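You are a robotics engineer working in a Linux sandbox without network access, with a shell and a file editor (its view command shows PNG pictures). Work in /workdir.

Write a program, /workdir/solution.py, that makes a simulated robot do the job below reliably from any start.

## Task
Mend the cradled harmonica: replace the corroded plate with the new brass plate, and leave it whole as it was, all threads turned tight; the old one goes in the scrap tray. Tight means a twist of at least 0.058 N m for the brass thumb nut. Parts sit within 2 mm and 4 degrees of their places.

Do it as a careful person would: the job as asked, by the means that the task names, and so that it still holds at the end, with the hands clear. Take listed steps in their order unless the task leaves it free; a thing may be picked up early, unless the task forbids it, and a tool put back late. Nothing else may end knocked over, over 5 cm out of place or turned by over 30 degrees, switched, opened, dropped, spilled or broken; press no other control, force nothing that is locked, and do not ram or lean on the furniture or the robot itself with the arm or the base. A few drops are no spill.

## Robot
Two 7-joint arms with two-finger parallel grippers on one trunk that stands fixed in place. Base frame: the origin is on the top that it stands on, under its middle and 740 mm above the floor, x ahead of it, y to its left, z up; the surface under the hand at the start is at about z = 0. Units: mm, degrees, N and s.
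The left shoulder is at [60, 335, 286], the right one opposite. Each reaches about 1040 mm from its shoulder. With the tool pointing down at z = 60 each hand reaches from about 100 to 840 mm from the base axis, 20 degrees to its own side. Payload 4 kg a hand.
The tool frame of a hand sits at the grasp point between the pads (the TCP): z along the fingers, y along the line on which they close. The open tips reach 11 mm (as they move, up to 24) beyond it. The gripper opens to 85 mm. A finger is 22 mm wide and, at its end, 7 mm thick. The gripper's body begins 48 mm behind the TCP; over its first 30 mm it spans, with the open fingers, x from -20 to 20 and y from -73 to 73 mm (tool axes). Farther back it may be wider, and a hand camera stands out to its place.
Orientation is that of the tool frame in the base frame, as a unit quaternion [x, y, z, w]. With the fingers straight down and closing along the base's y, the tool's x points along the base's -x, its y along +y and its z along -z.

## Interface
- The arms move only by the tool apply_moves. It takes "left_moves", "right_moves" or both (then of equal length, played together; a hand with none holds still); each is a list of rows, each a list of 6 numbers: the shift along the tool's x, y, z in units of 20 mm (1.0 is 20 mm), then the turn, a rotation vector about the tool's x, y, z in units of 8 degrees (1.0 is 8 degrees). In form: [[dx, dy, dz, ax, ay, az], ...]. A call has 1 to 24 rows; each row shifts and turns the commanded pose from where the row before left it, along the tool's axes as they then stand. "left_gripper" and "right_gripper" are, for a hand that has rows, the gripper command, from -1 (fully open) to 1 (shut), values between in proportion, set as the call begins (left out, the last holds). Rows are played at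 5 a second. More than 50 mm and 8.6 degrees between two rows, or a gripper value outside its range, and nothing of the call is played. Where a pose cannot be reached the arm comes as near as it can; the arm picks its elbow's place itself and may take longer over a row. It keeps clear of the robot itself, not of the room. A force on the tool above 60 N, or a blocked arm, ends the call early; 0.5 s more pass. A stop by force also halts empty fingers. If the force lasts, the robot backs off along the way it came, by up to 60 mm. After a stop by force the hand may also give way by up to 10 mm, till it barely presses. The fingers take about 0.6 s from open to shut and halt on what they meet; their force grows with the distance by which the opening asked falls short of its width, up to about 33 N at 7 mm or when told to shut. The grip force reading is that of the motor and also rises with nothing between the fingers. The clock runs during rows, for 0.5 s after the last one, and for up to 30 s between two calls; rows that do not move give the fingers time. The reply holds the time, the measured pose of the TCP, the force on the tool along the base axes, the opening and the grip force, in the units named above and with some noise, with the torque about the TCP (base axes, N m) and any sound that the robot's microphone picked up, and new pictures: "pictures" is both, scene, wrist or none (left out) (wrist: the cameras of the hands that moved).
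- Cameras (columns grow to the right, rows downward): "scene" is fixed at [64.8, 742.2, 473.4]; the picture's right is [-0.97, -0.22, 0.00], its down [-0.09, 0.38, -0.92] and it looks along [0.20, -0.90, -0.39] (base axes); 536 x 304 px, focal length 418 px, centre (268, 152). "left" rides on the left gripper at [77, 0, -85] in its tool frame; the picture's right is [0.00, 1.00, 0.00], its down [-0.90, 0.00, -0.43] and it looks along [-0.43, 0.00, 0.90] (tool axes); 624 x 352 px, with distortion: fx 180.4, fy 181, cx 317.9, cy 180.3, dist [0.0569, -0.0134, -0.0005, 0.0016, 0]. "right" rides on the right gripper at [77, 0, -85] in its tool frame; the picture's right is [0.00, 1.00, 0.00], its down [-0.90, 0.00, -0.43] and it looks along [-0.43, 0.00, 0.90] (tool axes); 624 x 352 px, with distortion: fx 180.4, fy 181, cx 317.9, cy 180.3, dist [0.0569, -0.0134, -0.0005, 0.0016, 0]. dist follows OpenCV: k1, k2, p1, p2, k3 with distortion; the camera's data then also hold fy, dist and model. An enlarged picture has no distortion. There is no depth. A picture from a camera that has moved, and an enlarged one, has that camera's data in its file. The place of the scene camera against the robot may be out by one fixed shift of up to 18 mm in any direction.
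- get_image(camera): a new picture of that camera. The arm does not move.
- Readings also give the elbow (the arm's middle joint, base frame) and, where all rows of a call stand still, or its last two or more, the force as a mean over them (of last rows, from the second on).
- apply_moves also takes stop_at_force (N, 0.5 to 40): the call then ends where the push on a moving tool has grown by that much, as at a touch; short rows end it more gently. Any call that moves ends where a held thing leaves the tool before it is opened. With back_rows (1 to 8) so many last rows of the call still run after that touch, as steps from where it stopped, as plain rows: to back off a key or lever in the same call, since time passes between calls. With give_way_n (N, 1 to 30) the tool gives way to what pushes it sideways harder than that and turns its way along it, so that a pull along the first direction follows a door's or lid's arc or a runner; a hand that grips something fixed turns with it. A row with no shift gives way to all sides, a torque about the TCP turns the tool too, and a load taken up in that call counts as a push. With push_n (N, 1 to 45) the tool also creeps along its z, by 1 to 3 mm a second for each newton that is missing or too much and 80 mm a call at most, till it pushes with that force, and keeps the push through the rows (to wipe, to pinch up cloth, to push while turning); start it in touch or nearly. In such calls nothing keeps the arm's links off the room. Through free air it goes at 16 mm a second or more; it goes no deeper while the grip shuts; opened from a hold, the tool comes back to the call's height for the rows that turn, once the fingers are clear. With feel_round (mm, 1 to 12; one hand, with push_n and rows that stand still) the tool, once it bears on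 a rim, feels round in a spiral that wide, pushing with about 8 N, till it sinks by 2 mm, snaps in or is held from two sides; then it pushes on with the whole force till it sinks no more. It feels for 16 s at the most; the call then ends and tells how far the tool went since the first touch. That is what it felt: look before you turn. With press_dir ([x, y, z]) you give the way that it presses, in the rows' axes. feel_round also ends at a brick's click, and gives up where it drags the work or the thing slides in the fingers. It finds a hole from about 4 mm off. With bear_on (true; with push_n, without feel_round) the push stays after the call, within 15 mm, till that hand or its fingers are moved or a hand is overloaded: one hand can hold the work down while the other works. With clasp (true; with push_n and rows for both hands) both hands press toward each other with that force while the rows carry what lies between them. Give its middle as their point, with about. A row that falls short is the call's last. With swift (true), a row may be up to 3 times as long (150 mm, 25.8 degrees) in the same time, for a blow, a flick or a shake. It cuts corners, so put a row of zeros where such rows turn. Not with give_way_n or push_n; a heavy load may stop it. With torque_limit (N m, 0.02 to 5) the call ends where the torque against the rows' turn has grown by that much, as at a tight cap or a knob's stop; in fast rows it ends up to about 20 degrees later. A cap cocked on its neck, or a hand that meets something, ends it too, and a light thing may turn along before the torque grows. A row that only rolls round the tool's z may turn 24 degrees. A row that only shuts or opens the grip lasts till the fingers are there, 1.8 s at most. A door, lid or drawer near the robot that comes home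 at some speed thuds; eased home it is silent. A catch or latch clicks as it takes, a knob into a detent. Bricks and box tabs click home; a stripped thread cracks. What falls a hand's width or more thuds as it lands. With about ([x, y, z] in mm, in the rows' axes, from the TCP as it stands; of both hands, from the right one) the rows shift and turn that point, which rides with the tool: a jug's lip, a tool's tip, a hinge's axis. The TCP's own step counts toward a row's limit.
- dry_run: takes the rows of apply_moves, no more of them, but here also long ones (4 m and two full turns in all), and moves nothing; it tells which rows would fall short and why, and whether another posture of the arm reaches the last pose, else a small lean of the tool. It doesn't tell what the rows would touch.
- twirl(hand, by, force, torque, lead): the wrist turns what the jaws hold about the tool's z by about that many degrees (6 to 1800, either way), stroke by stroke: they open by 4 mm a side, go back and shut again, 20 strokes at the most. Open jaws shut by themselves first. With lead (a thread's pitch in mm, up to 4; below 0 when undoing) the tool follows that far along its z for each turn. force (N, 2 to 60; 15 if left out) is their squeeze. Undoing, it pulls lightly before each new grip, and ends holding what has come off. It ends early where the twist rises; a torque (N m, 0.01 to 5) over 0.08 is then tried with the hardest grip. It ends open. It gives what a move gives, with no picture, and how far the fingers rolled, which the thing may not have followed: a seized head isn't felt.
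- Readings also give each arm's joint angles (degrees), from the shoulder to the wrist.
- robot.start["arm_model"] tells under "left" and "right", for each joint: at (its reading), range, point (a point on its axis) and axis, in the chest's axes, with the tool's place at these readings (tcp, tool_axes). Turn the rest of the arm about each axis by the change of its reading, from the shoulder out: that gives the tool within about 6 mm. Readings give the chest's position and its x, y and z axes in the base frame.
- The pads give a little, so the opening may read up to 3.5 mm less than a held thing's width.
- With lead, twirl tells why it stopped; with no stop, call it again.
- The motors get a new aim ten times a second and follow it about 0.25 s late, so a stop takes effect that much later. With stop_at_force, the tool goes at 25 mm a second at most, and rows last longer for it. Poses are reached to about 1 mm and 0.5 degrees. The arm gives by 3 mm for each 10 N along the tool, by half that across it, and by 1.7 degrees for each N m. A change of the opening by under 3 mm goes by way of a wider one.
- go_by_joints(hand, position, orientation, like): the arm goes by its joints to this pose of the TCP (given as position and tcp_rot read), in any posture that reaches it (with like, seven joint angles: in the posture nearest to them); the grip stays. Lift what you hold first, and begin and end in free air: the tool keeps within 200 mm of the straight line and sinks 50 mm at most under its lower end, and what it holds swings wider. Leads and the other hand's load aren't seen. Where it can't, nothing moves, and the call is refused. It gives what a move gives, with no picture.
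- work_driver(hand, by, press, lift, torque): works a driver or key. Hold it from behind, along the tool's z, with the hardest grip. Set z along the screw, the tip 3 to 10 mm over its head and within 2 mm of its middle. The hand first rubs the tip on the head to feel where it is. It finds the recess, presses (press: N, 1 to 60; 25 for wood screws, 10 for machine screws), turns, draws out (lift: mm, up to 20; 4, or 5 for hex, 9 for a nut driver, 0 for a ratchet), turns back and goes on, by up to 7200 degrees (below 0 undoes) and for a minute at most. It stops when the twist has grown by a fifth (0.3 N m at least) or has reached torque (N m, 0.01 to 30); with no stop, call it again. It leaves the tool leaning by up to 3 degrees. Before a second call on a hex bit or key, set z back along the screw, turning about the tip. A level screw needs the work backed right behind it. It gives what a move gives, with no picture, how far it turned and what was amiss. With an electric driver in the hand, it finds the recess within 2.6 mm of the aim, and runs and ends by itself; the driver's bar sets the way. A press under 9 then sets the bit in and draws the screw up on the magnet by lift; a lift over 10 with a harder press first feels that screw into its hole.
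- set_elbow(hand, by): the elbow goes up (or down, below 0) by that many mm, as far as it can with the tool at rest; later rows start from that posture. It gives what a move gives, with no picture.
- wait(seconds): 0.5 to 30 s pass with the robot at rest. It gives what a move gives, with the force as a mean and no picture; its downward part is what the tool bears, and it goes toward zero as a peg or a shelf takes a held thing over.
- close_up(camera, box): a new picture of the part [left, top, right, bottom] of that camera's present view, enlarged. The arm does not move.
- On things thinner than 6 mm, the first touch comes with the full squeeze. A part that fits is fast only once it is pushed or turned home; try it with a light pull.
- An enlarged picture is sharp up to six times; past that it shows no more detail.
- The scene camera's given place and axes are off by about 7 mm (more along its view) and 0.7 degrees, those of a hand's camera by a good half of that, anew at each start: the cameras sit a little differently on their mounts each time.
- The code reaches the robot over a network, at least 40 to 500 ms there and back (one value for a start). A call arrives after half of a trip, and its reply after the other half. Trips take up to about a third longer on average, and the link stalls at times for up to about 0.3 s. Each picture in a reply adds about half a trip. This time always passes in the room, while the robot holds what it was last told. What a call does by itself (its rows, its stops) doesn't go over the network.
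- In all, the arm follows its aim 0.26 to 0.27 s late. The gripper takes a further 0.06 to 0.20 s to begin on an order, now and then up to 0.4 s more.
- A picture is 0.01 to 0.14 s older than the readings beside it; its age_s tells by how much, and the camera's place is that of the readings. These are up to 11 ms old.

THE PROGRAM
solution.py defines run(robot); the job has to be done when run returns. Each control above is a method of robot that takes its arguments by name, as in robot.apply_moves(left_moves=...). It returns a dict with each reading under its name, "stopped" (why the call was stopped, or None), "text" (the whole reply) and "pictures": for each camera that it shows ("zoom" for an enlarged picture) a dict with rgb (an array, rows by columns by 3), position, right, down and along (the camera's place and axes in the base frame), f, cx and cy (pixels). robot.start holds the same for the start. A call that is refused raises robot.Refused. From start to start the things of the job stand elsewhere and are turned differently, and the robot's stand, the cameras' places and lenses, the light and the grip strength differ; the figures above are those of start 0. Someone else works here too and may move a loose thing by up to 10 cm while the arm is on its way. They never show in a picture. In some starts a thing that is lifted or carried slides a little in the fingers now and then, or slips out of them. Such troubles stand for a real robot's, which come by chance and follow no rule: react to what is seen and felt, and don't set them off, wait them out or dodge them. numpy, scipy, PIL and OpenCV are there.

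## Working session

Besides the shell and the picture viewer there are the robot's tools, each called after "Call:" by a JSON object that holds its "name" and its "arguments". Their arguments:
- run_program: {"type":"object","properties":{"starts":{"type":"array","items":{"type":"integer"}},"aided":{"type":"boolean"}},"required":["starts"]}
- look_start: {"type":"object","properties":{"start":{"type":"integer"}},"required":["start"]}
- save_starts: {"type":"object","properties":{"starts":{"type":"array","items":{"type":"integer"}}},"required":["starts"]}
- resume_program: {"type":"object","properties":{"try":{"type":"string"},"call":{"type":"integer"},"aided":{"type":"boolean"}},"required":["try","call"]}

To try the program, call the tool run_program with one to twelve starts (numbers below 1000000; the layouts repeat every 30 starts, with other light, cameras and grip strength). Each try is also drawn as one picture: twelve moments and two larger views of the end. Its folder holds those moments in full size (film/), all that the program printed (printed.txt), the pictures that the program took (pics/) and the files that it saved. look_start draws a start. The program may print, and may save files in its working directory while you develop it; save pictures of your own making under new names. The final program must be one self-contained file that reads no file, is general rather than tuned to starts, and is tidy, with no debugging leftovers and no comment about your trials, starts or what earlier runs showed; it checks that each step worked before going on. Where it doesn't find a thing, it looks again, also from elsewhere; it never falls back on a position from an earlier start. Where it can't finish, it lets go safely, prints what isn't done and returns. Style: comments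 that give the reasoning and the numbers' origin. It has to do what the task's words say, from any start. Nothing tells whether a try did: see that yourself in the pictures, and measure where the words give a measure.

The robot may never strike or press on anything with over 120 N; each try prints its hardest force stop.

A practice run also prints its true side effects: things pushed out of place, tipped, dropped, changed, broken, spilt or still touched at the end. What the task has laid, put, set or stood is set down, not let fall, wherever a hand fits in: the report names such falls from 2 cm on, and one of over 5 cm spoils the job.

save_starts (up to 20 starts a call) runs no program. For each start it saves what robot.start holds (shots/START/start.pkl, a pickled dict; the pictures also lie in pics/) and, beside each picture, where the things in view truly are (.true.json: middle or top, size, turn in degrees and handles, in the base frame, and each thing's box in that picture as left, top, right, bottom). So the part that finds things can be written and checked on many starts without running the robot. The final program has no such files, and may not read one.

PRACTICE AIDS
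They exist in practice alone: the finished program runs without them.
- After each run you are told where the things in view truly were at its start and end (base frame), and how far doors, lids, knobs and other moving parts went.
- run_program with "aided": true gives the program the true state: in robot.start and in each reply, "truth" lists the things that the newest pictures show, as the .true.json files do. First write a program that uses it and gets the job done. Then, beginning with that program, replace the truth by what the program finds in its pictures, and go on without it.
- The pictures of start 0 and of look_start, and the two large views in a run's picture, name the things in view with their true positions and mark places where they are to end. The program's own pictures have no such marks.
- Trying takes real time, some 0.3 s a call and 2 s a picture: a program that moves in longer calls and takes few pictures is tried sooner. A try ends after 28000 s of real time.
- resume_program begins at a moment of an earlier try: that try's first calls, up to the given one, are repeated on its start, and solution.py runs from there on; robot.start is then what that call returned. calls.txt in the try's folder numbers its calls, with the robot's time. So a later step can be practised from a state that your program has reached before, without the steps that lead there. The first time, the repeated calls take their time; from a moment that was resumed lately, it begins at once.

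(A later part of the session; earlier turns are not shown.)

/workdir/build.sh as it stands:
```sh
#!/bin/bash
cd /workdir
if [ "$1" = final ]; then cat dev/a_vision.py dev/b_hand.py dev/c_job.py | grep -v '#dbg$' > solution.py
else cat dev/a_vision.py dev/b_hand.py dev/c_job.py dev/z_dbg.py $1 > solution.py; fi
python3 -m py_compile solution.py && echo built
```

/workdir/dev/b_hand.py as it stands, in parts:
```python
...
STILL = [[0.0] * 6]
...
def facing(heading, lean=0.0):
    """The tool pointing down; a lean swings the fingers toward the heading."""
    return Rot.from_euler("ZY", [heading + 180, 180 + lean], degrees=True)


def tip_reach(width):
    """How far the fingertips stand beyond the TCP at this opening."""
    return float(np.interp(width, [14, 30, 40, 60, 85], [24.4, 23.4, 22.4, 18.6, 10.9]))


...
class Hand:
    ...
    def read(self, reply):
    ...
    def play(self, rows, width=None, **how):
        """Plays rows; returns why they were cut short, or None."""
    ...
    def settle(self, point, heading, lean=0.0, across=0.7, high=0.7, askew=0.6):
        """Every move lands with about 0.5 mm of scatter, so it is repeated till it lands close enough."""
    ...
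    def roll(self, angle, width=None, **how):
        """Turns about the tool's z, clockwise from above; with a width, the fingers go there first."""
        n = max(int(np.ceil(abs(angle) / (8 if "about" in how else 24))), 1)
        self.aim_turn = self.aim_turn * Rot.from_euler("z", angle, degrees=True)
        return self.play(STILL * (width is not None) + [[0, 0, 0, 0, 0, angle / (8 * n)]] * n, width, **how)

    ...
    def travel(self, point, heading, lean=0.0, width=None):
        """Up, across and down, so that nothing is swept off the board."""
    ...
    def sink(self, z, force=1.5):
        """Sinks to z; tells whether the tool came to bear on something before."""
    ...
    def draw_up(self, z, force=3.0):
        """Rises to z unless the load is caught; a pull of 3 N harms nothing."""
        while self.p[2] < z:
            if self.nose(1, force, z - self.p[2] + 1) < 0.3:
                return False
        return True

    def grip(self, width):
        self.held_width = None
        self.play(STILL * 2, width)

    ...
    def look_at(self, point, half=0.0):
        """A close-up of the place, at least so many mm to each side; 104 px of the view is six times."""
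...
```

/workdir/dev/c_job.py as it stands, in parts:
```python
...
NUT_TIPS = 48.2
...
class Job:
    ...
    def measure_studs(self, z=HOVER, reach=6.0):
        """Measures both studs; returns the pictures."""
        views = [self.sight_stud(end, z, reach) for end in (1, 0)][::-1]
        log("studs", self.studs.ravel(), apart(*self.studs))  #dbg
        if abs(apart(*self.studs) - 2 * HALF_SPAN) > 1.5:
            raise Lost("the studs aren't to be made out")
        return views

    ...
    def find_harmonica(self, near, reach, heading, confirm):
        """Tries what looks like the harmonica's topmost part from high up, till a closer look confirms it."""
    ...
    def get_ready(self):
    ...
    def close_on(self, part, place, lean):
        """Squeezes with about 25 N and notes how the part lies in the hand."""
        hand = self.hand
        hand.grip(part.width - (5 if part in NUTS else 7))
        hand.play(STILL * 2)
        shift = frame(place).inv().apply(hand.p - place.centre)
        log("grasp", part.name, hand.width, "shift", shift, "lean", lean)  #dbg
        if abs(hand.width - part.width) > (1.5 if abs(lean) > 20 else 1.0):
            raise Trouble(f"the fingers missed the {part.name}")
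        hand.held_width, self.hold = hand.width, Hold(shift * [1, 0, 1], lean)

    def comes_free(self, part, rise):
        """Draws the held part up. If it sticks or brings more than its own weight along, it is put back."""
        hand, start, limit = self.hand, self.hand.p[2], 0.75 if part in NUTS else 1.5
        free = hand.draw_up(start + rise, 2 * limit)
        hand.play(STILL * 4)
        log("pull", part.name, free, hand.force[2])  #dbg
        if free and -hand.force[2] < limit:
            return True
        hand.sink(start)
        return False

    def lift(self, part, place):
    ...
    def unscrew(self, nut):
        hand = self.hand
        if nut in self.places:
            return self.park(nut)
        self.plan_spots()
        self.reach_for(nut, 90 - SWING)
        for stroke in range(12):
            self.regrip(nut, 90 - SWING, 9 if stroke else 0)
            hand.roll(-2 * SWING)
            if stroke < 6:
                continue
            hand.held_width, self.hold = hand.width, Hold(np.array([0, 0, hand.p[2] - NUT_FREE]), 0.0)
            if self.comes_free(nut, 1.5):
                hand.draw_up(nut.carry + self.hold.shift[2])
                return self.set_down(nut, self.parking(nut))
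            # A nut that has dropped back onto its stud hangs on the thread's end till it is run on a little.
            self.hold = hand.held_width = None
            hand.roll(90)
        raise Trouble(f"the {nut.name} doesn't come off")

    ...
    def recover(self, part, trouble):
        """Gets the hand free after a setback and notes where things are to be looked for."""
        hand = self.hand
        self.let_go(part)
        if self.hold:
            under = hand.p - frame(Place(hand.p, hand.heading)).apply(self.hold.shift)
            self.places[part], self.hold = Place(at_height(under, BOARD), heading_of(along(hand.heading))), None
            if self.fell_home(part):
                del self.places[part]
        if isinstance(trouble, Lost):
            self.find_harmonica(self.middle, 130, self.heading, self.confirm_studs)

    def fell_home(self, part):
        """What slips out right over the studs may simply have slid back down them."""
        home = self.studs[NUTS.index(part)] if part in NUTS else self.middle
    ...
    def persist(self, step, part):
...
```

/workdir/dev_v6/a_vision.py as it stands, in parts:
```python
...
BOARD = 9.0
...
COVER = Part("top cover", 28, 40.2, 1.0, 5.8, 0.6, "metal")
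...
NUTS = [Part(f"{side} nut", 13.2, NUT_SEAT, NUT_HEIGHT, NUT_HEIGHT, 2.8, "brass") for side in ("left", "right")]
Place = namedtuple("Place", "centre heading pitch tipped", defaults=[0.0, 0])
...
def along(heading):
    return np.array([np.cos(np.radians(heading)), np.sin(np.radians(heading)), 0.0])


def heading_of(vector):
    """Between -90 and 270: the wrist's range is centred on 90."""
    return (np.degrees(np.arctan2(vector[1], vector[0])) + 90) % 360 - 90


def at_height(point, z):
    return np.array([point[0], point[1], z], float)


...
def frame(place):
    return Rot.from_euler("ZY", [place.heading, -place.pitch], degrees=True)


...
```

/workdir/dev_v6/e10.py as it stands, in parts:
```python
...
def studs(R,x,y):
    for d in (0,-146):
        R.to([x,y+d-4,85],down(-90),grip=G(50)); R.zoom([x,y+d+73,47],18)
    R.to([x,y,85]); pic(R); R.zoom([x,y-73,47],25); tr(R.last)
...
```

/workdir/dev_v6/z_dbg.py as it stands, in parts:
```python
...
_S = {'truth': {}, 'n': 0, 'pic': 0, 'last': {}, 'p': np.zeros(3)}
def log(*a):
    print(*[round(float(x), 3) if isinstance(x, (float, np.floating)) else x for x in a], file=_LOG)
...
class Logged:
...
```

```bash
cd /workdir && n=$(grep -n "grasp silver" runs/050_start20/log.txt | head -1 | cut -d: -f1); echo $n; n=$(grep -n "SETBACK" runs/050_start20/log.txt | head -1 | cut -d: -f1); sed -n "$((n-30)),$((n+30))p" runs/050_start20/log.txt | cut -c1-230
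```

```text
  #156 t330 n2 {'right_': 0.51} p [216.5  94.6  64.3] h90.3 F [0.  0.  0.1] T [0.01, 0.0, 0.0] w 28.2 g 27.3 J [67, 37, -2, 103, 2, 39, 18] 
  #157 t331 n2  p [216.5  94.7  64.3] h90.3 F [ 0.1 -0.2 -0.1] T [0.01, -0.02, 0.0] w 28.2 g 26.8 J [67, 37, -2, 103, 2, 39, 18] 
grasp top cover 28.2 shift [-0.03 -0.36 24.1 ] lean 0.0
side force [ 0.09 -0.21 -0.06]
  #158 t333 n6 {'push_n': 3.0} p [216.7  94.6  68.3] h90.3 F [ 0.   0.  -0.7] T [0.0, 0.04, 0.03] w 28.2 g 26.6 J [67, 37, -2, 103, 2, 39, 18] 
  #159 t334 n3 {'push_n': 3.0} p [216.6  94.2  71.4] h90.3 F [ 0.2 -0.  -1. ] T [0.01, 0.02, 0.02] w 28.2 g 27.4 J [67, 37, -2, 103, 2, 40, 18] 
  #160 t335 n3 {'push_n': 3.0} p [216.1  95.   75.5] h90.3 F [ 0.3 -0.  -0. ] T [0.01, -0.02, -0.01] w 28.2 g 27.0 J [67, 36, -2, 103, 2, 40, 18] 
  #161 t336 n4  p [216.1  94.8  75.3] h90.3 F [-0.1  0.  -0.9] T [0.02, -0.01, 0.03] w 28.2 g 27.4 J [67, 36, -2, 103, 2, 40, 18] 
pull top cover True -0.86
  #162 t337 n1 {'stop_a': 4} p [216.1  94.8  76.5] h90.3 F [-0.1  0.6  0.1] T [-0.04, 0.01, -0.03] w 28.2 g 26.9 J [67, 36, -2, 103, 2, 40, 18] 
TRUE brasn [216, -18, 15] y157 t0 z[9, 20] | brasn [216, 215, 15] y158 t0 z[9, 20] | brasp [212, -120, 18] y-90 t0 z[17, 19] | corrp [217, 94, 28] y-90 t0 z[27, 29] | lowec [217, 94, 34] y-90 t0 z[21, 48] | repab [262, 95, 13] y-9
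  #163 close_up [264, 75, 368, 147]
hole score 0.92 at [214.99 168.15  53.09] from [215.59 167.7   53.09]
  #164 close_up [264, 252, 368, 324]
hole score 0.78 at [215.67  23.5   53.71] from [216.42  21.7   53.71]
in hand [ 73.49  -0.43  23.1  -71.63  -0.68  23.1 ] span 145.122
  #165 t340 n2 {'stop_a': 4} p [215.   73.3  77.8] h90.3 F [ 0.4  0.1 -0.6] T [0.01, 0.0, -0.03] w 28.2 g 27.1 J [66, 34, -3, 107, 2, 38, 18] 
  #166 close_up [264, 0, 376, 117]
ring (1.0, 2.0) score 0.89 at [215.48 167.69  47.5 ] from [215.78 167.54  47.5 ]
  #167 t346 n7 {'stop_a': 4} p [324.4 142.6  77.9] h89.8 F [ 0.3  0.2 -1. ] T [0.0, 0.0, -0.01] w 28.2 g 27.1 J [58, 44, -3, 84, 3, 51, 26] 
  #168 t348 n4 {'stop_a': 4} p [324.2 141.4  41.4] h89.8 F [ 0.2 -0.1 -0.1] T [0.01, -0.02, 0.01] w 28.2 g 27.2 J [58, 48, -3, 85, 3, 46, 26] 
  #169 t351 n12 {'push_n': 2.5} p [324.2 141.6  34. ] h89.8 F [-0.1  0.1  1.1] T [-0.03, 0.03, 0.0] w 28.2 g 26.7 J [58, 48, -3, 85, 3, 45, 26] 
  #170 t353 n9 {'push_n': 2.5} p [324.2 141.5  34. ] h89.8 F [-0.   0.2  2.4] T [-0.19, 0.04, -0.01] w 28.2 g 27.3 J [58, 48, -3, 85, 3, 45, 26] 
set down top cover 0.9
  #171 t355 n2 {'right_': 0.23} p [324.4 141.1  32.8] h89.8 F [ 0.1 -0.   0.7] T [-0.04, 0.02, 0.0] w 32.6 g 0.1 J [58, 49, -3, 85, 3, 45, 26] 
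  #172 t356 n2  p [324.3 142.8  41.5] h89.8 F [ 0.4 -0.8 -0.4] T [0.02, 0.02, 0.03] w 32.6 g 0.0 J [58, 48, -3, 85, 3, 46, 26] 
  #173 t357 n4  p [324.8 142.6  90.2] h89.8 F [-0.2 -0.1  0.9] T [0.01, 0.02, 0.02] w 32.6 g 0.1 J [58, 44, -4, 83, 3, 52, 26] 
  #174 t360 n11  p [216.9 -71.8  86.7] h90.6 F [-0.7 -0.1 -0.3] T [0.01, -0.01, 0.0] w 32.6 g 0.1 J [53, 22, -6, 130, 5, 26, 26] 
  #175 close_up [266, 6, 370, 117]
ring (1.0, 2.0) score 0.60 at None from [216.5   21.93  47.5 ]
SETBACK park silver plate the harmonica isn't where it was
TRUE lowec [216, 94, 34] y-90 t0 z[21, 48] | silvp [215, 73, 45] y-90 t4 z[39, 51] | topc [324, 141, 12] y-90 t0 z[9, 15]
  #176 t361 n1  p [216.6 -72.3  88.8] h90.6 F [ 0.1  0.3 -0.2] T [0.02, -0.02, -0.01] w 32.6 g 0.0 J [53, 21, -6, 130, 5, 27, 26] 
  #177 t363 n4  p [217.1 -71.6  90. ] h180.0 F [ 0.4 -0.2  0.7] T [0.02, -0.01, 0.0] w 32.6 g 0.0 J [11, 41, -68, 129, 55, 48, 62] 
  #178 t366 n10  p [251.9  93.7 233.7] h179.9 F [ 0.8  0.3 -0.1] T [0.01, -0.02, 0.03] w 32.6 g 0.0 J [27, 43, -71, 87, 41, 79, 78] 
  #179 get_image 
boxes metal [('0.96', array([213.22,  71.44,  43.  ]), 91.0), ('0.77', array([313.51, 142.16,  30.  ]), 91.0), ('0.75', array([213.22,  89.55,  43.  ]), 91.0)]
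  #180 t369 n4  p [250.9  94.4 234.6] h91.0 F [-0.6  0.8  0.2] T [0.01, 0.0, 0.01] w 32.6 g 0.1 J [64, 24, -2, 88, 0, 66, 24] 
  #181 t372 n11  p [215.  -96.1  91.2] h91.0 F [-0.2  1.2 -0.6] T [0.0, 0.01, 0.0] w 32.6 g 0.0 J [53, 19, -2, 134, 1, 26, 32] 
  #182 close_up [267, 8, 371, 115]
ring (1.0, 2.0) score 0.66 at [215.24 -16.55  47.5 ] from [214.49  -1.55  47.5 ]
  #183 t374 n7  p [210.8  53.9  89.5] h91.0 F [ 0.1  0.4 -0.2] T [0.01, -0.03, 0.02] w 32.6 g 0.1 J [68, 31, 0, 110, 0, 38, 22] 
  #184 close_up [269, 17, 373, 122]
ring (1.0, 2.0) score 0.60 at None from [211.95 144.43  47.5 ]
  #185 t377 n7  p [316.8 -25.7  91.4] h91.0 F [-0.2 -0.3  0.4] T [0.01, -0.02, -0.01] w 32.6 g 0.1 J [48, 29, -1, 113, 1, 37, 39] 
  #186 close_up [264, 5, 368, 114]
ring (1.0, 2.0) score 0.69 at [321.08  65.87  47.5 ] from [314.78  69.17  47.5 ]
  #187 t379 n7  p [317.5 122.3  88.1] h93.6 F [-0.1 -0.4  0. ] T [0.02, -0.02, 0.0] w 32.6 g 0.0 J [58, 41, -2, 88, 2, 49, 31] 
  #188 close_up [265, 5, 370, 120]
ring (1.0, 2.0) score 0.61 at [321.38 211.85  47.5 ] from [312.23 215.15  47.5 ]
studs [321.41 211.81  47.5  321.    66.18  47.5 ] 145.623
  #189 t380 n2  p [321.1 135.6  89.6] h90.0 F [-0.4  0.6 -1.4] T [0.02, 0.02, 0.03] w 32.6 g 0.0 J [59, 43, -1, 85, 1, 52, 28] 
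  #190 close_up [265, 45, 369, 147]
ring (1.0, 2.0) score 0.71 at [323.51 215.5   58.  ] from [321.41 211.81  47.5 ]
  #191 t382 n4  p [252.8 137.5  90. ] h90.0 F [ 0.6 -0.1  0.2] T [-0.04, 0.04, 0.05] w 32.6 g 0.0 J [67, 40, 0, 91, 0, 48, 22] 
  #192 close_up [384, 33, 524, 149]
ring (1.0, 2.0) score 0.60 at None from [323.96 215.09  42.  ]
confirm None
  #193 t385 n10  p [217.8 -78.   89.5] h91.1 F [ 0.3 -0.2  0.2] T [-0.01, -0.03, 0.04] w 32.6 g 0.0 J [55, 21, -3, 131, 2, 27, 30] 
  #194 close_up [262, 6, 366, 115]
ring (1.0, 2.0) score 0.60 at None from [214.49  16.56  47.5 ]
```

```bash
cd /workdir && n=$(grep -n "SETBACK" runs/050_start25/log.txt | head -1 | cut -d: -f1); sed -n "$((n-24)),$((n+3))p" runs/050_start25/log.txt | cut -c1-170; for s in 15 19 20 21 22 23 24 25 26 28 13; do echo "== $s"; grep -E "JUMP|SETBACK" runs/050_start$s/log.txt | cut -c1-150| head -5; grep -E "^grasp (left|right)|nut foot" runs/050_start$s/log.txt | cut -c1-50 | tr '\n' ';'; echo; done
```

```text
  #569 t992 n2 {'stop_a': 4} p [216.4  72.4  80. ] h90.0 F [0.3 0.1 0. ] T [0.04, 0.01, -0.01] w 12.6 g 25.0 J [77, 34, 13, 107, -12, 39, 32] 
  #570 close_up [268, 0, 377, 98]
ring (1.0, 2.0) score 0.71 at [215.76 166.14  47.5 ] from [216.51 167.34  47.5 ]
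  #571 close_up [269, 175, 373, 247]
ring (2.25,) score 1.00 at [215.71  71.8   64.2 ] from [216.31  72.4   64.2 ]
  #572 t997 n21 {'stop_a': 4} p [215.  166.3  79.2] h247.4 F [ 0.7 -0.2  0.4] T [-0.02, -0.01, -0.05] w 12.6 g 25.3 J [55, 46, -28, 88, 26, 52, 154] 
  #573 t998 n1 {'stop_a': 4} p [215.5 165.7  76.9] h247.6 F [ 0.8 -0.5  0. ] T [-0.01, -0.01, 0.01] w 12.6 g 25.2 J [55, 46, -28, 88, 26, 51, 154] 
  #574 t999 n1 {'stop_a': 4} p [215.6 165.8  76.6] h247.8 F [-0.2 -0.4  0.2] T [-0.03, -0.01, -0.02] w 12.6 g 25.1 J [55, 46, -29, 88, 26, 52, 154] 
  #575 t1000 n1 {'stop_a': 4} p [214.4 166.   76.5] h247.8 F [0.9 1.1 0.3] T [-0.03, -0.03, -0.03] w 12.6 g 24.7 J [55, 46, -29, 88, 26, 52, 154] 
  #576 t1000 n1 {'stop_a': 4} p [214.4 166.   76.4] h247.3 F [-0.7  0.7 -0.8] T [0.01, 0.01, -0.03] w 12.6 g 25.1 J [55, 46, -28, 88, 26, 51, 153] 
  #577 t1001 n1 {'stop_a': 4} p [214.7 166.1  77.6] h247.3 F [-0.4  1.1  0.3] T [0.01, 0.02, 0.02] w 12.6 g 25.2 J [55, 46, -28, 88, 26, 52, 153] 
  #578 t1004 n12 {'push_n': 1.5} p [214.7 166.2  73.7] h247.3 F [-0.  -0.1  0.8] T [0.02, -0.03, 0.02] w 12.6 g 24.7 J [55, 46, -28, 88, 26, 51, 153] 
  #579 t1007 n8 {'push_n': 1.5} p [214.7 166.3  73.6] h247.3 F [-0.2 -0.4  1.5] T [0.0, -0.01, -0.02] w 12.6 g 25.3 J [55, 46, -28, 88, 26, 51, 153] 
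nut foot 46.8 [-0.2   0.32] inside [-0.64 -0.6  15.8 ]
  #580 t1012 n40 {'push_n': 2, 'about': [-0.6432461267009016, -0.5984358902821393, 15.803385802994352]} p [216.3 167.   71.2] h58.4 F [0.  0.2 2.6] T [-0.03, 0.01, 0.01] 
  #581 t1016 n40 {'push_n': 2, 'about': [-0.6432461267009016, -0.5984358902821393, 15.803385802994352]} p [216.  167.2  70.9] h-68.0 F [0.5 2.9 1.6] T [0.11, -0.01, 0.02]
  #582 t1017 n3 {'push_n': 1.5} p [215.8 166.8  72.3] h-68.0 F [ 0.3  3.3 -0.6] T [0.11, -0.05, 0.0] w 12.6 g 25.0 J [99, 50, 46, 90, -41, 57, -108] 
  #583 t1018 n3 {'push_n': 1.5} p [215.9 166.6  73.3] h-68.0 F [ 0.3  3.4 -1.2] T [0.13, -0.02, 0.03] w 12.6 g 24.4 J [99, 49, 46, 90, -40, 57, -108] 
  #584 t1020 n4  p [215.9 166.6  73.2] h-68.0 F [ 0.5  3.5 -0.5] T [0.08, -0.01, -0.01] w 12.6 g 25.0 J [99, 49, 46, 90, -40, 57, -108] 
pull left nut True -0.47
  #585 t1022 n5 {'push_n': 3.0} p [215.8 166.2  75.5] h-68.0 F [ 0.6  3.4 -1.1] T [0.18, 0.0, 0.02] w 12.6 g 24.9 J [99, 49, 46, 90, -40, 57, -108] 
  #586 t1023 n3 {'push_n': 3.0} p [215.6 165.7  78.2] h-67.7 F [ 0.1  1.3 -1.2] T [0.03, 0.02, -0.01] w 12.6 g 24.8 J [99, 49, 46, 90, -40, 58, -108] 
  #587 t1024 n3 {'push_n': 3.0} p [215.6 165.9  80. ] h-67.7 F [ 0.1  0.2 -1.4] T [0.09, -0.01, -0.01] w 12.6 g 25.2 J [99, 49, 46, 90, -40, 58, -108] 
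  #588 t1025 n21 {'stop_a': 4} p [215.  164.6  79.5] h-62.3 F [-0.1  0.1 -1.1] T [-0.04, -0.02, -0.01] w 12.6 g 25.5 J [98, 48, 45, 90, -38, 57, -103] ["stopped in row 3 
SETBACK screw_on left nut a move was stopped (stopped in row 3 (right hand): the force on the tool changed by as much as was asked; the commanded pose now lies on the row
TRUE brasn [215, 164, 59] y5 t3 z[53, 65] | brasn [217, 19, 47] y156 t3 z[41, 53] | brasp [216, 93, 32] y-89 t3 z[26, 38] | corrp [316, -119, 14] y-89 t0 z[13, 15] | lowe
  #589 t1027 n5 {'push_n': 1.5} p [214.8 165.1  80.5] h-62.2 F [ 0.1 -0.2 -1.3] T [0.07, -0.02, -0.03] w 12.6 g 24.8 J [98, 48, 44, 90, -38, 57, -103] 
  #590 t1028 n4 {'push_n': 1.5} p [214.8 165.2  80.5] h-62.2 F [-0.  -0.2 -1.4] T [0.08, -0.01, 0.0] w 12.6 g 25.3 J [98, 48, 44, 90, -38, 57, -103] 
== 15
grasp right nut 12.6 shift [ 0.32  0.56 26.6 ] lea;nut foot 45.4 [0.02 0.17] inside [-0.41 -0.42 15.6;grasp left nut 12.6 shift [-0.31  0.2  26.9 ] lean;nut foot 44.3 [0.08 0.7 ] inside [-0.23 -0.39 15.9;
== 19
grasp right nut 12.8 shift [ 0.52 -0.6  26.5 ] lea;nut foot 47.5 [-0.07  0.08] inside [-0.14  1.33 15;grasp left nut 12.8 shift [-0.57 -0.87 26.1 ] lean;nut foot 47.3 [0.38 0.03] inside [ 0.    1.08 15.1;
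== 20
SETBACK park silver plate the harmonica isn't where it was

== 21
SETBACK unscrew right nut it slipped out of the fingers
grasp right nut 13.1 shift [ 0.22 -0.02 26.6 ] lea;grasp right nut 12.6 shift [-0.07 -0.12 25.5 ] lea;nut foot 44.6 [ 0.53 -0.12] inside [-1.36  0.42 14;grasp left nut 12.6 shift [ 0.67 -0.09 27.2 ] lean;nut foot 44.2 [-0.15 -0.05] inside [-1.32  0.65 16;
== 22
grasp right nut 12.8 shift [ 0.24  0.48 25.9 ] lea;nut foot 44.0 [-0.37  0.42] inside [-0.88 -0.23 14;grasp left nut 13.0 shift [-0.49  0.26 26.6 ] lean;nut foot 44.4 [0.42 0.59] inside [-0.24  0.07 15.6;
== 23
grasp right nut 12.6 shift [ 0.44  0.32 27.5 ] lea;nut foot 44.8 [ 0.22 -0.54] inside [-1.19 -0.68 16;grasp left nut 12.9 shift [-0.13  0.47 26.1 ] lean;nut foot 45.3 [ 0.53 -0.2 ] inside [ 0.55 -0.9  15;
== 24
grasp right nut 13.0 shift [-0.15 -0.44 26.9 ] lea;nut foot 45.2 [0.12 0.57] inside [ 0.44 -0.57 15.9;grasp left nut 12.8 shift [ 0.43 -0.79 27.6 ] lean;nut foot 45.5 [ 0.49 -0.05] inside [-0.09 -0.88 16;
== 25
SETBACK screw_on left nut a move was stopped (stopped in row 3 (right hand): the force on the tool changed by as much as was asked; the commanded pose
grasp right nut 12.9 shift [-0.01 -0.26 25.5 ] lea;nut foot 47.3 [-1.14  0.3 ] inside [ 0.13 -0.92 14;grasp left nut 12.6 shift [ 0.12  0.27 26.8 ] lean;nut foot 46.8 [-0.2   0.32] inside [-0.64 -0.6  15;
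== 26
SETBACK scrap corroded plate it slipped out of the fingers
SETBACK install comb the comb has slid in the fingers
grasp right nut 12.6 shift [ 0.52 -0.34 27.3 ] lea;nut foot 45.1 [ 0.79 -0.16] inside [-0.75 -0.75 16;grasp left nut 12.7 shift [-0.47  0.06 26.7 ] lean;nut foot 45.1 [-0.32  0.16] inside [-0.17 -0.86 15;
== 28
grasp right nut 13.0 shift [ 0.04  0.81 27.1 ] lea;nut foot 45.1 [ 0.34 -0.48] inside [-0.44 -0.74 16;grasp left nut 12.9 shift [ 0.36  0.16 26.1 ] lean;nut foot 44.4 [ 0.02 -0.07] inside [-1.06 -0.58 15;
== 13
grasp right nut 12.7 shift [-0.16 -0.3  26.3 ] lea;nut foot 45.1 [0.35 0.61] inside [ 0.84 -0.5  15.3;grasp left nut 12.7 shift [ 0.27 -0.02 26.7 ] lean;nut foot 44.5 [ 0.74 -0.34] inside [-0.89 -0.67 15;
```

```bash
cd /workdir && grep -E "^TRUE" runs/050_start20/log.txt | cut -c1-600; n=$(grep -n "#156" runs/050_start20/log.txt | head -1 | cut -d: -f1); sed -n "$((n-12)),$((n))p" runs/050_start20/log.txt | cut -c1-170; grep -E "felt" runs/050_start20/log.txt; ls runs/050_start20/pics | sed -n 1,100p | tr '\n' ' '; grep -h "^pull" runs/050_start*/log.txt | awk '{k=$2" "$3; v=$NF; if($(NF-1)=="True") a[k]=a[k]" "v} END{for(k in a) print k, a[k]}'
```

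```text
TRUE brasn [216, -18, 15] y157 t0 z[9, 20] | brasn [216, 215, 15] y158 t0 z[9, 20] | brasp [212, -120, 18] y-90 t0 z[17, 19] | corrp [217, 94, 28] y-90 t0 z[27, 29] | lowec [217, 94, 34] y-90 t0 z[21, 48] | repab [262, 95, 13] y-90 t0 z[0, 25] | scrat [317, -115, 19] y-90 t0 z[9, 29] | silvp [216, 95, 51] y-90 t0 z[50, 52] | topc [216, 95, 55] y-90 t0 z[52, 58] | woodc [217, 95, 34] y-90 t0 z[29, 39]
TRUE lowec [216, 94, 34] y-90 t0 z[21, 48] | silvp [215, 73, 45] y-90 t4 z[39, 51] | topc [324, 141, 12] y-90 t0 z[9, 15]
  #147 close_up [265, 3, 369, 112]
ring (1.0, 2.0) score 0.84 at [216.54  21.91  47.5 ] from [216.39  22.21  47.5 ]
  #148 t322 n7  p [215.9  74.   91.1] h90.3 F [-0.1 -0.3 -0.5] T [0.01, 0.0, -0.01] w 17.7 g 0.0 J [67, 33, -2, 106, 2, 40, 19] 
  #149 close_up [266, 9, 370, 115]
ring (1.0, 2.0) score 0.88 at [215.63 167.48  47.5 ] from [216.08 167.93  47.5 ]
studs [215.78 167.54  47.5  216.5   21.93  47.5 ] 145.613
  #150 t323 n2 {'right_': 0.2} p [216.1  95.4  90.7] h90.3 F [ 0.4 -0.4  1. ] T [0.01, 0.0, 0.02] w 34.7 g 0.0 J [68, 34, -2, 102, 2, 42, 18] 
  #151 t324 n3 {'stop_a': 4} p [215.5  94.2  75.1] h90.3 F [-0.5  0.7  0.3] T [-0.02, -0.01, 0.02] w 34.7 g 0.1 J [68, 36, -2, 103, 2, 40, 18] 
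  #152 t326 n3 {'stop_a': 4} p [215.3  95.8  63.4] h90.3 F [-1.  -0.2 -1. ] T [-0.01, 0.01, 0.0] w 34.7 g 0.0 J [68, 37, -2, 103, 2, 38, 18] 
  #153 t326 n1 {'stop_a': 4} p [216.   95.2  63.5] h90.3 F [-0.1 -0.6  0.8] T [-0.02, 0.0, 0.01] w 34.7 g 0.1 J [68, 37, -2, 103, 2, 38, 18] 
  #154 t327 n1 {'stop_a': 4} p [216.6  94.4  64.6] h90.3 F [0.4 0.  0.5] T [0.02, 0.01, 0.02] w 34.7 g 0.0 J [67, 37, -2, 104, 2, 38, 18] 
  #155 t328 n1 {'stop_a': 4} p [216.5  94.4  64.4] h90.3 F [-0.4 -0.7 -0.3] T [-0.02, 0.0, 0.02] w 34.7 g 0.0 J [67, 37, -2, 104, 2, 38, 18] 
  #156 t330 n2 {'right_': 0.51} p [216.5  94.6  64.3] h90.3 F [0.  0.  0.1] T [0.01, 0.0, 0.0] w 28.2 g 27.3 J [67, 37, -2, 103, 2, 39, 18] 
felt True 8.8
000_left.json 000_left.png 000_right.json 000_right.png 000_scene.json 000_scene.png 005_right.json 005_right.png 008_right.json 008_right.png 010_zoom.json 010_zoom.png 012_zoom.json 012_zoom.png 015_zoom.json 015_zoom.png 018_zoom.json 018_zoom.png 021_zoom.json 021_zoom.png 023_zoom.json 023_zoom.png 027_zoom.json 027_zoom.png 030_zoom.json 030_zoom.png 034_zoom.json 034_zoom.png 036_zoom.json 036_zoom.png 040_right.json 040_right.png 043_zoom.json 043_zoom.png 056_zoom.json 056_zoom.png 060_zoom.json 060_zoom.png 122_zoom.json 122_zoom.png 125_zoom.json 125_zoom.png 178_zoom.json 178_zoom.png 182_zoom.json 182_zoom.png 184_zoom.json 184_zoom.png 199_zoom.json 199_zoom.png 200_zoom.json 200_zoom.png 202_zoom.json 202_zoom.png 212_zoom.json 212_zoom.png 216_right.json 216_right.png 220_zoom.json 220_zoom.png 222_zoom.json 222_zoom.png 224_zoom.json 224_zoom.png 226_zoom.json 226_zoom.png 228_zoom.json 228_zoom.png 230_zoom.json 230_zoom.png 232_zoom.json 232_zoom.png 234_right.json 234_right.png 237_zoom.json 237_zoom.png 239_zoom.json 239_zoom.png 241_zoom.json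 241_zoom.png 243_zoom.json 243_zoom.png 245_zoom.json 245_zoom.png 247_zoom.json 247_zoom.png 249_zoom.json 249_zoom.png 252_right.json 252_right.png 256_zoom.json 256_zoom.png 258_zoom.json 258_zoom.png 260_zoom.json 260_zoom.png 262_zoom.json 262_zoom.png 265_right.json 265_right.png left nut  -0.37 -0.21 -1.28 0.01 -0.24 -1.46 -0.17 -0.18 -1.87 0.09 -0.03 0.13 -2.49 -0.01 -0.29 -1.53 -0.14 -0.15 -0.27 -0.03 -0.31 -0.13 -0.47 -0.03 -0.22 0.03 0.23 -0.07
corroded plate  -0.3 -0.69 -0.47 -0.34 -0.39 -0.68 -0.53 -0.6 -0.31 -0.62 -0.69
silver plate  -0.82 -0.27 -0.49 -0.47 -0.35 -0.46 -0.44 -0.41 -0.43 -0.33 -0.32 -0.34 -0.49 -0.36 -0.41 -0.47 -0.46 -0.53 -0.44 -0.51 -0.36 -0.32
right nut  -0.04 -0.06 -1.6 -0.11 0.06 -0.12 0.07 -0.86 -0.34 0.05 -0.19 0.0 -1.44 -0.2 -0.18 -1.77 -0.18 -0.08 0.0 -0.05 -1.55 -0.17 -0.36 -0.24 -0.08 -0.21 -0.13 -0.32 -0.04
brass plate  -0.63 -0.13 -0.35 -0.07 -0.48 -0.4 -0.38 -0.48 -0.54 -0.14 -0.43
comb True  -0.4 -0.27 -0.12 -0.42 -0.35 -0.32 -0.2 0.04 -0.21 -0.14 -0.34 -0.26 -0.24 -0.47 -0.44 -0.38 -0.19 -0.33 -0.26 -0.52 -0.01 -0.04 -0.41 -0.09
top cover  -0.28 -0.4 -0.13 -0.19 -0.25 -0.09 -0.86 -0.39 -0.17 -0.34 -0.16 -0.23 -0.2 -0.27 -0.21 0.14 -0.22 -0.23 -0.12 -0.23 -0.46 -0.34 -0.43
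```

```bash
cd /workdir && for s in 20 15 19 21 22 23 24 25 26 28 13 31; do echo "$s: $(grep -E '^felt|^set down|^fit' runs/050_start$s/log.txt | sed -E 's/\[.*//; s/set down/sd/; s/ (plate|cover|True)//' | tr '\n' ';' | cut -c1-330)"; done; n=$(grep -n "^felt" runs/050_start20/log.txt | head -1 | cut -d: -f1); sed -n "$((n-8)),$((n))p" runs/050_start20/log.txt | cut -c1-170
```

```text
20: felt 8.8;sd right nut -0.0;sd left nut -0.4;sd top 0.9;
15: felt 8.6;sd right nut 0.2;sd left nut 0.1;sd top 0.6;sd silver 0.3;sd comb 0.2;sd corroded 5.8;fit brass 0.4 ;fit comb -0.5 ;fit silver -0.2 ;fit top -0.5 ;felt 52.2;felt 52.4;
19: felt 8.6;sd right nut 0.0;sd left nut 0.1;sd top 0.9;sd silver 0.1;sd comb -0.3;sd corroded 5.0;fit brass -0.1 ;fit comb -0.3 ;fit silver 3.6 ;fit top -0.6 ;felt 52.1;felt 52.2;
21: felt 8.7;sd right nut -1.8;sd left nut 0.2;sd top -0.6;sd silver 0.5;sd comb 0.0;sd corroded 2.0;fit brass 0.2 ;fit comb -0.3 ;fit silver 1.9 ;fit top -0.8 ;felt 52.1;felt 52.2;
22: felt 8.6;sd right nut -0.1;sd left nut 0.1;sd top 0.5;sd silver 0.1;sd comb 0.4;sd corroded 2.3;fit brass 0.3 ;fit comb -0.3 ;fit silver 3.4 ;fit top -0.9 ;felt 52.2;felt 52.3;
23: felt 8.6;sd right nut -0.1;sd left nut 0.0;sd top 0.5;sd silver 1.2;sd comb -0.0;sd corroded 2.4;fit brass 0.0 ;fit comb -0.1 ;fit silver -0.2 ;fit top -0.7 ;felt 52.2;felt 52.1;
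24: felt 8.5;sd right nut -0.5;sd left nut 0.1;sd top 0.8;sd silver 0.3;sd comb 0.0;sd corroded 2.6;fit brass 0.3 ;fit comb -0.3 ;fit silver -0.3 ;fit top -0.6 ;felt 52.1;felt 52.2;
25: felt 8.6;sd right nut 0.4;sd left nut 0.1;sd top 0.7;sd silver 0.3;sd comb 0.2;sd corroded 4.9;fit brass 0.2 ;fit comb -0.2 ;fit silver 0.0 ;fit top -0.7 ;felt 52.3;felt 52.1;
26: felt 8.7;sd right nut 0.3;sd left nut 0.2;sd top 0.3;sd silver 0.4;sd comb 0.1;fit brass 0.4 ;sd comb 4.3;fit comb -0.1 ;fit silver -0.1 ;fit top -0.6 ;felt 52.1;felt 52.0;
28: felt 8.8;sd right nut -1.2;sd left nut 0.2;sd top 0.8;sd silver 0.1;sd comb 0.3;sd corroded 1.9;fit brass 0.5 ;fit comb -0.2 ;fit silver 0.0 ;fit top -0.8 ;felt 52.1;felt 51.9;
13: felt 8.6;sd right nut 0.3;sd left nut -0.1;sd top 0.5;sd silver 0.2;sd comb 0.1;sd corroded 11.8;fit brass -0.1 ;fit comb -0.4 ;fit silver -0.2 ;fit top -0.8 ;felt 52.3;felt 52.3;
31: felt 8.5;sd right nut 0.0;sd left nut -0.4;sd top 0.8;sd silver 1.2;sd comb 0.1;sd corroded 5.2;fit brass 0.3 ;fit comb -0.2 ;fit silver 3.8 ;fit top -0.9 ;
claim Place(centre=array([216.25, 213.57,   9.  ]), heading=np.float64(89.88640064289547), pitch=0.0, tipped=0) 0.0
claim Place(centre=array([216.25, -18.93,   9.  ]), heading=np.float64(89.88640064289547), pitch=0.0, tipped=0) 0.0
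  #36 t54 n4  p [282.3  94.7 234.8] h89.8 F [-0.5 -0.4  0.5] T [0.04, 0.05, -0.04] w 36.8 g 0.0 J [66, 26, 6, 85, -3, 68, 30] 
  #37 t56 n7 {'right_': 0.91} p [272.9  94.5  91.9] h90.2 F [-0.6 -0.3 -0.4] T [0.02, 0.03, -0.02] w 5.0 g 0.1 J [66, 36, 5, 98, -4, 45, 31] 
  #38 t59 n13 {'stop_a': 4} p [274.7  94.8  40.9] h90.1 F [ 0.   0.  -0.5] T [-0.02, 0.0, 0.02] w 5.0 g 0.0 J [66, 42, 4, 99, -5, 38, 31] 
  #39 t62 n12 {'push_n': 1.5} p [274.7  95.2  33.7] h90.1 F [ 0.3  0.1 -0.2] T [0.02, 0.02, 0.02] w 5.0 g 0.0 J [65, 42, 4, 99, -5, 37, 31] 
  #40 t64 n5 {'push_n': 1.5} p [275.   95.2  33.2] h90.1 F [-0.2  0.2  1.3] T [-0.02, -0.03, 0.03] w 5.0 g 0.0 J [65, 43, 4, 99, -5, 37, 31] 
  #41 t66 n4 {'push_n': 1.5} p [274.6  95.   33.2] h89.7 F [-0.5 -0.4  2. ] T [0.01, 0.06, 0.02] w 3.6 g 0.0 J [65, 43, 4, 100, -5, 37, 31] 
felt True 8.8
```

```bash
cd /workdir && cat > dev/x13.py <<'E'

def run(robot):
    robot = Logged(robot)
    job = Job(robot); hand = job.hand
    job.get_ready()
    for nut in NUTS[::-1]: job.persist(job.unscrew, nut)
    job.measure_studs()
    part = COVER
    for tips, off in [(3.0,0), (2.4,0), (1.8,0), (1.2,0), (0.9,0.6), (0.6,0), (0.6,0.6), (0.6,-0.6), (0.3,0), (0.3,0.6), (0,0), (0,-0.6), (-0.5,0)]:
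        place = Place(at_height(job.middle, part.seat), job.heading)
        point = place.centre - facing(place.heading).apply([0, off, tips + tip_reach(part.width)])
        hand.travel(point + [0, 0, 10], place.heading, width=part.width + 6)
        hand.settle(point, place.heading, across=0.5, high=0.25, askew=0.3)
        hand.grip(21); hand.play(STILL * 2)
        z0, w0 = hand.p[2], hand.width
        hand.draw_up(z0 + 3.5); hand.play(STILL * 8); f = hand.force[2]
        hand.look_at(job.middle)
        T = {x['name']: x['foot_top_z'] for x in _S['truth'] if 'foot_top_z' in x}
        print('tips', round(z0 - tip_reach(28) - 40.2, 2), 'off', off, 'w', w0, hand.width, 'up', round(hand.p[2] - z0, 1), 'F', f, T.get('top cover'), T.get('silver plate'))
        hand.sink(z0 - 1); hand.grip(34)
E
./build.sh dev/x13.py
```

```text
built
```

Call:
{"name": "run_program", "arguments": {"starts": [20,13], "aided": true}}

```text
start 20: the program ran to its end; ended at 590 s after 395 calls; force stops 0; side effects: none; picture: runs/051_start20/film.png
truly, at the start (base frame, mm): brass plate middle [212.0, -120.0, 18.0], turned -90.0 degrees; wooden comb middle [217.0, 95.0, 33.0], turned -90.0 degrees; silver plate middle [217.0, 95.0, 39.0], turned -90.0 degrees; top cover middle [217.0, 95.0, 43.0], turned -90.0 degrees; brass thumb nut middle [217.0, 168.0, 47.0], turned -90.0 degrees; brass thumb nut middle [217.0, 22.0, 47.0], turned -90.0 degrees; corroded plate middle [217.0, 95.0, 28.0], turned -90.0 degrees; harp scrap top [317.0, -115.0, 13.0], turned -90.0 degrees; harmonica leaflet middle [508.0, 132.0, 133.0], turned -96.0 degrees; red plug middle [459.0, 469.0, 6.0], turned -90.0 degrees; scrap tray middle [317.0, -115.0, 19.0], turned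 -90.0 degrees; red plug middle [459.0, 514.0, 6.0], turned -90.0 degrees; red patch lead middle [362.0, 492.0, 3.0]; repair board middle [262.0, 95.0, 13.0], turned -90.0 degrees; lower cover middle [217.0, 95.0, 34.0], turned -90.0 degrees; blue plug middle [459.0, -278.0, 6.0], turned -90.0 degrees
truly, at the end (base frame, mm): brass plate middle [212.0, -120.0, 18.0], turned -90.0 degrees; wooden comb middle [216.0, 94.0, 34.0], turned -90.0 degrees; silver plate middle [217.0, 94.0, 39.0], turned -90.0 degrees; top cover middle [217.0, 94.0, 43.0], turned -90.0 degrees; brass thumb nut middle [217.0, 214.0, 15.0], turned 157.0 degrees; brass thumb nut middle [216.0, -17.0, 15.0], turned 157.0 degrees; corroded plate middle [216.0, 94.0, 28.0], turned -90.0 degrees; harp scrap top [317.0, -115.0, 13.0], turned -90.0 degrees; lower cover middle [216.0, 94.0, 34.0], turned -90.0 degrees; repair board middle [262.0, 95.0, 13.0], turned -90.0 degrees; scrap tray middle [317.0, -115.0, 19.0], turned -90.0 degrees; harmonica leaflet middle [508.0, 132.0, 133.0], turned -96.0 degrees; red t-shirt middle [347.0, 683.0, 48.0]; white tub middle [325.0, 675.0, 43.0], turned -90.0 degrees; red patch lead middle [362.0, 492.0, 3.0]; red plug middle [459.0, 514.0, 6.0], turned -90.0 degrees
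tips 4.77 off 0 w 21.8 21.8 up 4.7 F -0.03 [40.0, 46.0] [39.0, 40.0]
tips 4.67 off 0 w 22.0 20.8 up 6.2 F 0.05 [40.0, 46.0] [39.0, 40.0]
tips 4.87 off 0 w 22.3 20.4 up 6.0 F 0.02 [40.0, 46.0] [39.0, 40.0]
tips 0.77 off 0 w 28.1 28.1 up 7.3 F -0.16 [47.0, 53.0] [39.0, 40.0]
tips 0.27 off 0.6 w 28.1 28.1 up 4.2 F -0.3 [44.0, 50.0] [38.0, 40.0]
tips 0.57 off 0 w 28.0 28.0 up 3.3 F -0.3 [43.0, 49.0] [39.0, 40.0]
tips 0.47 off 0.6 w 28.0 28.0 up 4.1 F -0.39 [44.0, 50.0] [39.0, 40.0]
tips 0.37 off -0.6 w 28.0 28.0 up 6.4 F -0.29 [46.0, 52.0] [39.0, 40.0]
tips -0.13 off 0 w 28.2 28.2 up 4.5 F -0.22 [44.0, 50.0] [39.0, 40.0]
tips -0.13 off 0.6 w 27.8 27.8 up 3.2 F -0.37 [43.0, 49.0] [39.0, 40.0]
tips 0.27 off 0 w 28.0 28.0 up 3.4 F -0.31 [44.0, 50.0] [39.0, 40.0]
tips 0.37 off -0.6 w 28.0 28.0 up 6.3 F -0.16 [47.0, 53.0] [39.0, 40.0]
tips -0.03 off 0 w 28.1 28.1 up 5.0 F -0.3 [45.0, 51.0] [39.0, 40.0]

start 13: the program ran to its end; ended at 557 s after 375 calls; force stops 0; side effects: none; picture: runs/051_start13/film.png
truly, at the start (base frame, mm): brass plate middle [262.0, -170.0, 18.0], turned -90.0 degrees; wooden comb middle [267.0, 45.0, 33.0], turned -90.0 degrees; silver plate middle [267.0, 45.0, 39.0], turned -90.0 degrees; top cover middle [267.0, 45.0, 43.0], turned -90.0 degrees; brass thumb nut middle [267.0, 118.0, 47.0], turned -90.0 degrees; brass thumb nut middle [267.0, -28.0, 47.0], turned -90.0 degrees; corroded plate middle [267.0, 45.0, 28.0], turned -90.0 degrees; harp scrap top [367.0, -165.0, 13.0], turned -90.0 degrees; blue plug middle [509.0, -328.0, 6.0], turned -90.0 degrees; blue patch lead middle [412.0, -351.0, 3.0]; blue plug middle [509.0, -373.0, 6.0], turned -90.0 degrees; scrap tray middle [367.0, -165.0, 19.0],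 turned -90.0 degrees; harmonica leaflet middle [557.0, 126.0, 133.0], turned -83.0 degrees; trackball ball middle [227.0, -341.0, 31.0], turned 99.0 degrees; green t-shirt middle [369.0, -539.0, 50.0]; small white dish middle [227.0, -341.0, 10.0], turned -81.0 degrees
truly, at the end (base frame, mm): brass plate middle [262.0, -170.0, 18.0], turned -90.0 degrees; wooden comb middle [267.0, 45.0, 34.0], turned -90.0 degrees; silver plate middle [267.0, 45.0, 39.0], turned -90.0 degrees; top cover middle [267.0, 45.0, 43.0], turned -90.0 degrees; brass thumb nut middle [267.0, 159.0, 15.0], turned 157.0 degrees; brass thumb nut middle [267.0, -69.0, 15.0], turned 157.0 degrees; corroded plate middle [267.0, 45.0, 28.0], turned -90.0 degrees; harp scrap top [367.0, -165.0, 13.0], turned -90.0 degrees; lower cover middle [267.0, 45.0, 34.0], turned -90.0 degrees; repair board middle [312.0, 45.0, 13.0], turned -90.0 degrees; scrap tray middle [367.0, -165.0, 19.0], turned -90.0 degrees; harmonica leaflet middle [557.0, 126.0, 133.0], turned -83.0 degrees; red t-shirt middle [397.0, 633.0, 48.0]; white tub middle [375.0, 625.0, 43.0], turned -90.0 degrees; red patch lead middle [412.0, 442.0, 3.0]; trackball ball middle [227.0, -341.0, 31.0], turned 99.0 degrees
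tips 4.77 off 0 w 21.2 20.4 up 4.5 F 0.14 [40.0, 46.0] [39.0, 40.0]
tips 4.47 off 0 w 22.4 20.8 up 7.0 F 0.03 [40.0, 46.0] [39.0, 40.0]
tips 3.97 off 0 w 23.8 21.1 up 7.1 F 0.0 [40.0, 46.0] [39.0, 40.0]
tips 0.87 off 0 w 28.0 28.0 up 3.4 F -0.05 [43.0, 49.0] [39.0, 40.0]
tips 0.27 off 0.6 w 28.0 28.0 up 4.5 F -0.24 [44.0, 50.0] [39.0, 40.0]
tips 0.17 off 0 w 28.0 28.0 up 6.9 F -0.41 [47.0, 53.0] [39.0, 40.0]
tips 0.17 off 0.6 w 28.1 28.1 up 3.3 F -0.27 [43.0, 49.0] [39.0, 40.0]
tips 0.57 off -0.6 w 27.8 27.8 up 3.3 F -0.31 [44.0, 50.0] [38.0, 40.0]
tips 0.37 off 0 w 27.9 27.9 up 3.4 F -0.38 [43.0, 49.0] [38.0, 40.0]
tips 0.17 off 0.6 w 28.4 28.4 up 3.5 F -0.22 [43.0, 49.0] [38.0, 40.0]
tips -0.03 off 0 w 28.3 28.3 up 5.2 F -0.19 [45.0, 52.0] [39.0, 40.0]
tips -0.13 off -0.6 w 27.9 27.9 up 4.2 F -0.43 [44.0, 50.0] [38.0, 40.0]
tips -0.13 off 0 w 27.9 27.9 up 3.2 F -0.4 [43.0, 50.0] [39.0, 40.0]
```

```bash
cd /workdir && python3 - <<'E'
p='dev/c_job.py'; s=open(p).read()
def rep(a,b,n=1):
    global s
    assert s.count(a)>=1, a
    s=s.replace(a,b)
rep('''        free = hand.draw_up(start + rise, 2 * limit)
        hand.play(STILL * 4)
        log("pull", part.name, free, hand.force[2])  #dbg
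        if free and -hand.force[2] < limit:
            return True
        hand.sink(start)
        return False
''','''        for up in (1.5, rise) if part in NUTS else (rise,):
            free = hand.draw_up(start + up, 2 * limit)
            hand.play(STILL * 6)
            # Friction in the cradle can bear the harmonica's weight, but only with a push from the side.
            load = np.linalg.norm(hand.force) if part in NUTS and up == rise else -hand.force[2]
            log("pull", part.name, free, hand.force, up)  #dbg
            if not free or load > limit:
                hand.sink(start)
                return False
        return True
''')
rep("self.comes_free(nut, 1.5)","self.comes_free(nut, 4)")
rep('''        hand = self.hand
        hand.held_width = None
        if abs(hand.heading - heading) > 5:
            hand.roll(hand.heading - heading, 21)
        hand.settle(at_height(self.studs[NUTS.index(nut)], NUT_TIPS + tip_reach(14)), heading, askew=1.5)
''','''        hand, point = self.hand, at_height(self.studs[NUTS.index(nut)], NUT_TIPS + tip_reach(14))
        hand.held_width = None
        if abs(hand.heading - heading) > 5:
            # The open fingers sweep over the cover's hump and would throw the harmonica out of its cradle.
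            if hand.p[2] < point[2] - 0.8:
                hand.grip(21)
                hand.draw_up(point[2] - 0.5)
            hand.roll(hand.heading - heading, 21)
        hand.settle(point, heading, askew=1.5)
''')
rep('''        if self.hold:
            under = hand.p - frame(Place(hand.p, hand.heading)).apply(self.hold.shift)
            self.places[part], self.hold = Place(at_height(under, BOARD), heading_of(along(hand.heading))), None
            if self.fell_home(part):
                del self.places[part]
        if isinstance(trouble, Lost):
            self.find_harmonica(self.middle, 130, self.heading, self.confirm_studs)
''','''        if self.hold:
            under = hand.p - frame(Place(hand.p, hand.heading)).apply(self.hold.shift)
            self.places[part], self.hold = Place(at_height(under, BOARD), heading_of(along(hand.heading))), None
            if self.is_home(part):
                del self.places[part]
        elif part not in self.places and part not in NUTS:
            self.places[part] = Place(at_height(self.middle, BOARD), self.heading)
            if self.is_home(part):
                del self.places[part]
''')
open(p,'w').write(s)
E
grep -n "def fell_home" -A14 dev/c_job.py
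```

```text
742:    def fell_home(self, part):
743-        """What slips out right over the studs may simply have slid back down them."""
744-        home = self.studs[NUTS.index(part)] if part in NUTS else self.middle
745-        if apart(self.places[part].centre, home) > 6:
746-            return False
747-        if part in NUTS:
748-            self.locate(part)
749-            return apart(self.places[part].centre, home) < 1.2 and self.places[part].centre[2] < STUD_TIP - 1
750-        top = self.feel(home, STUD_TIP + part.top, part.seat - 2)
751-        return top is not None and abs(top - part.seat - part.top) < 0.9
752-
753-    def persist(self, step, part):
754-        for _ in range(6):
755-            try:
756-                step(part)
```

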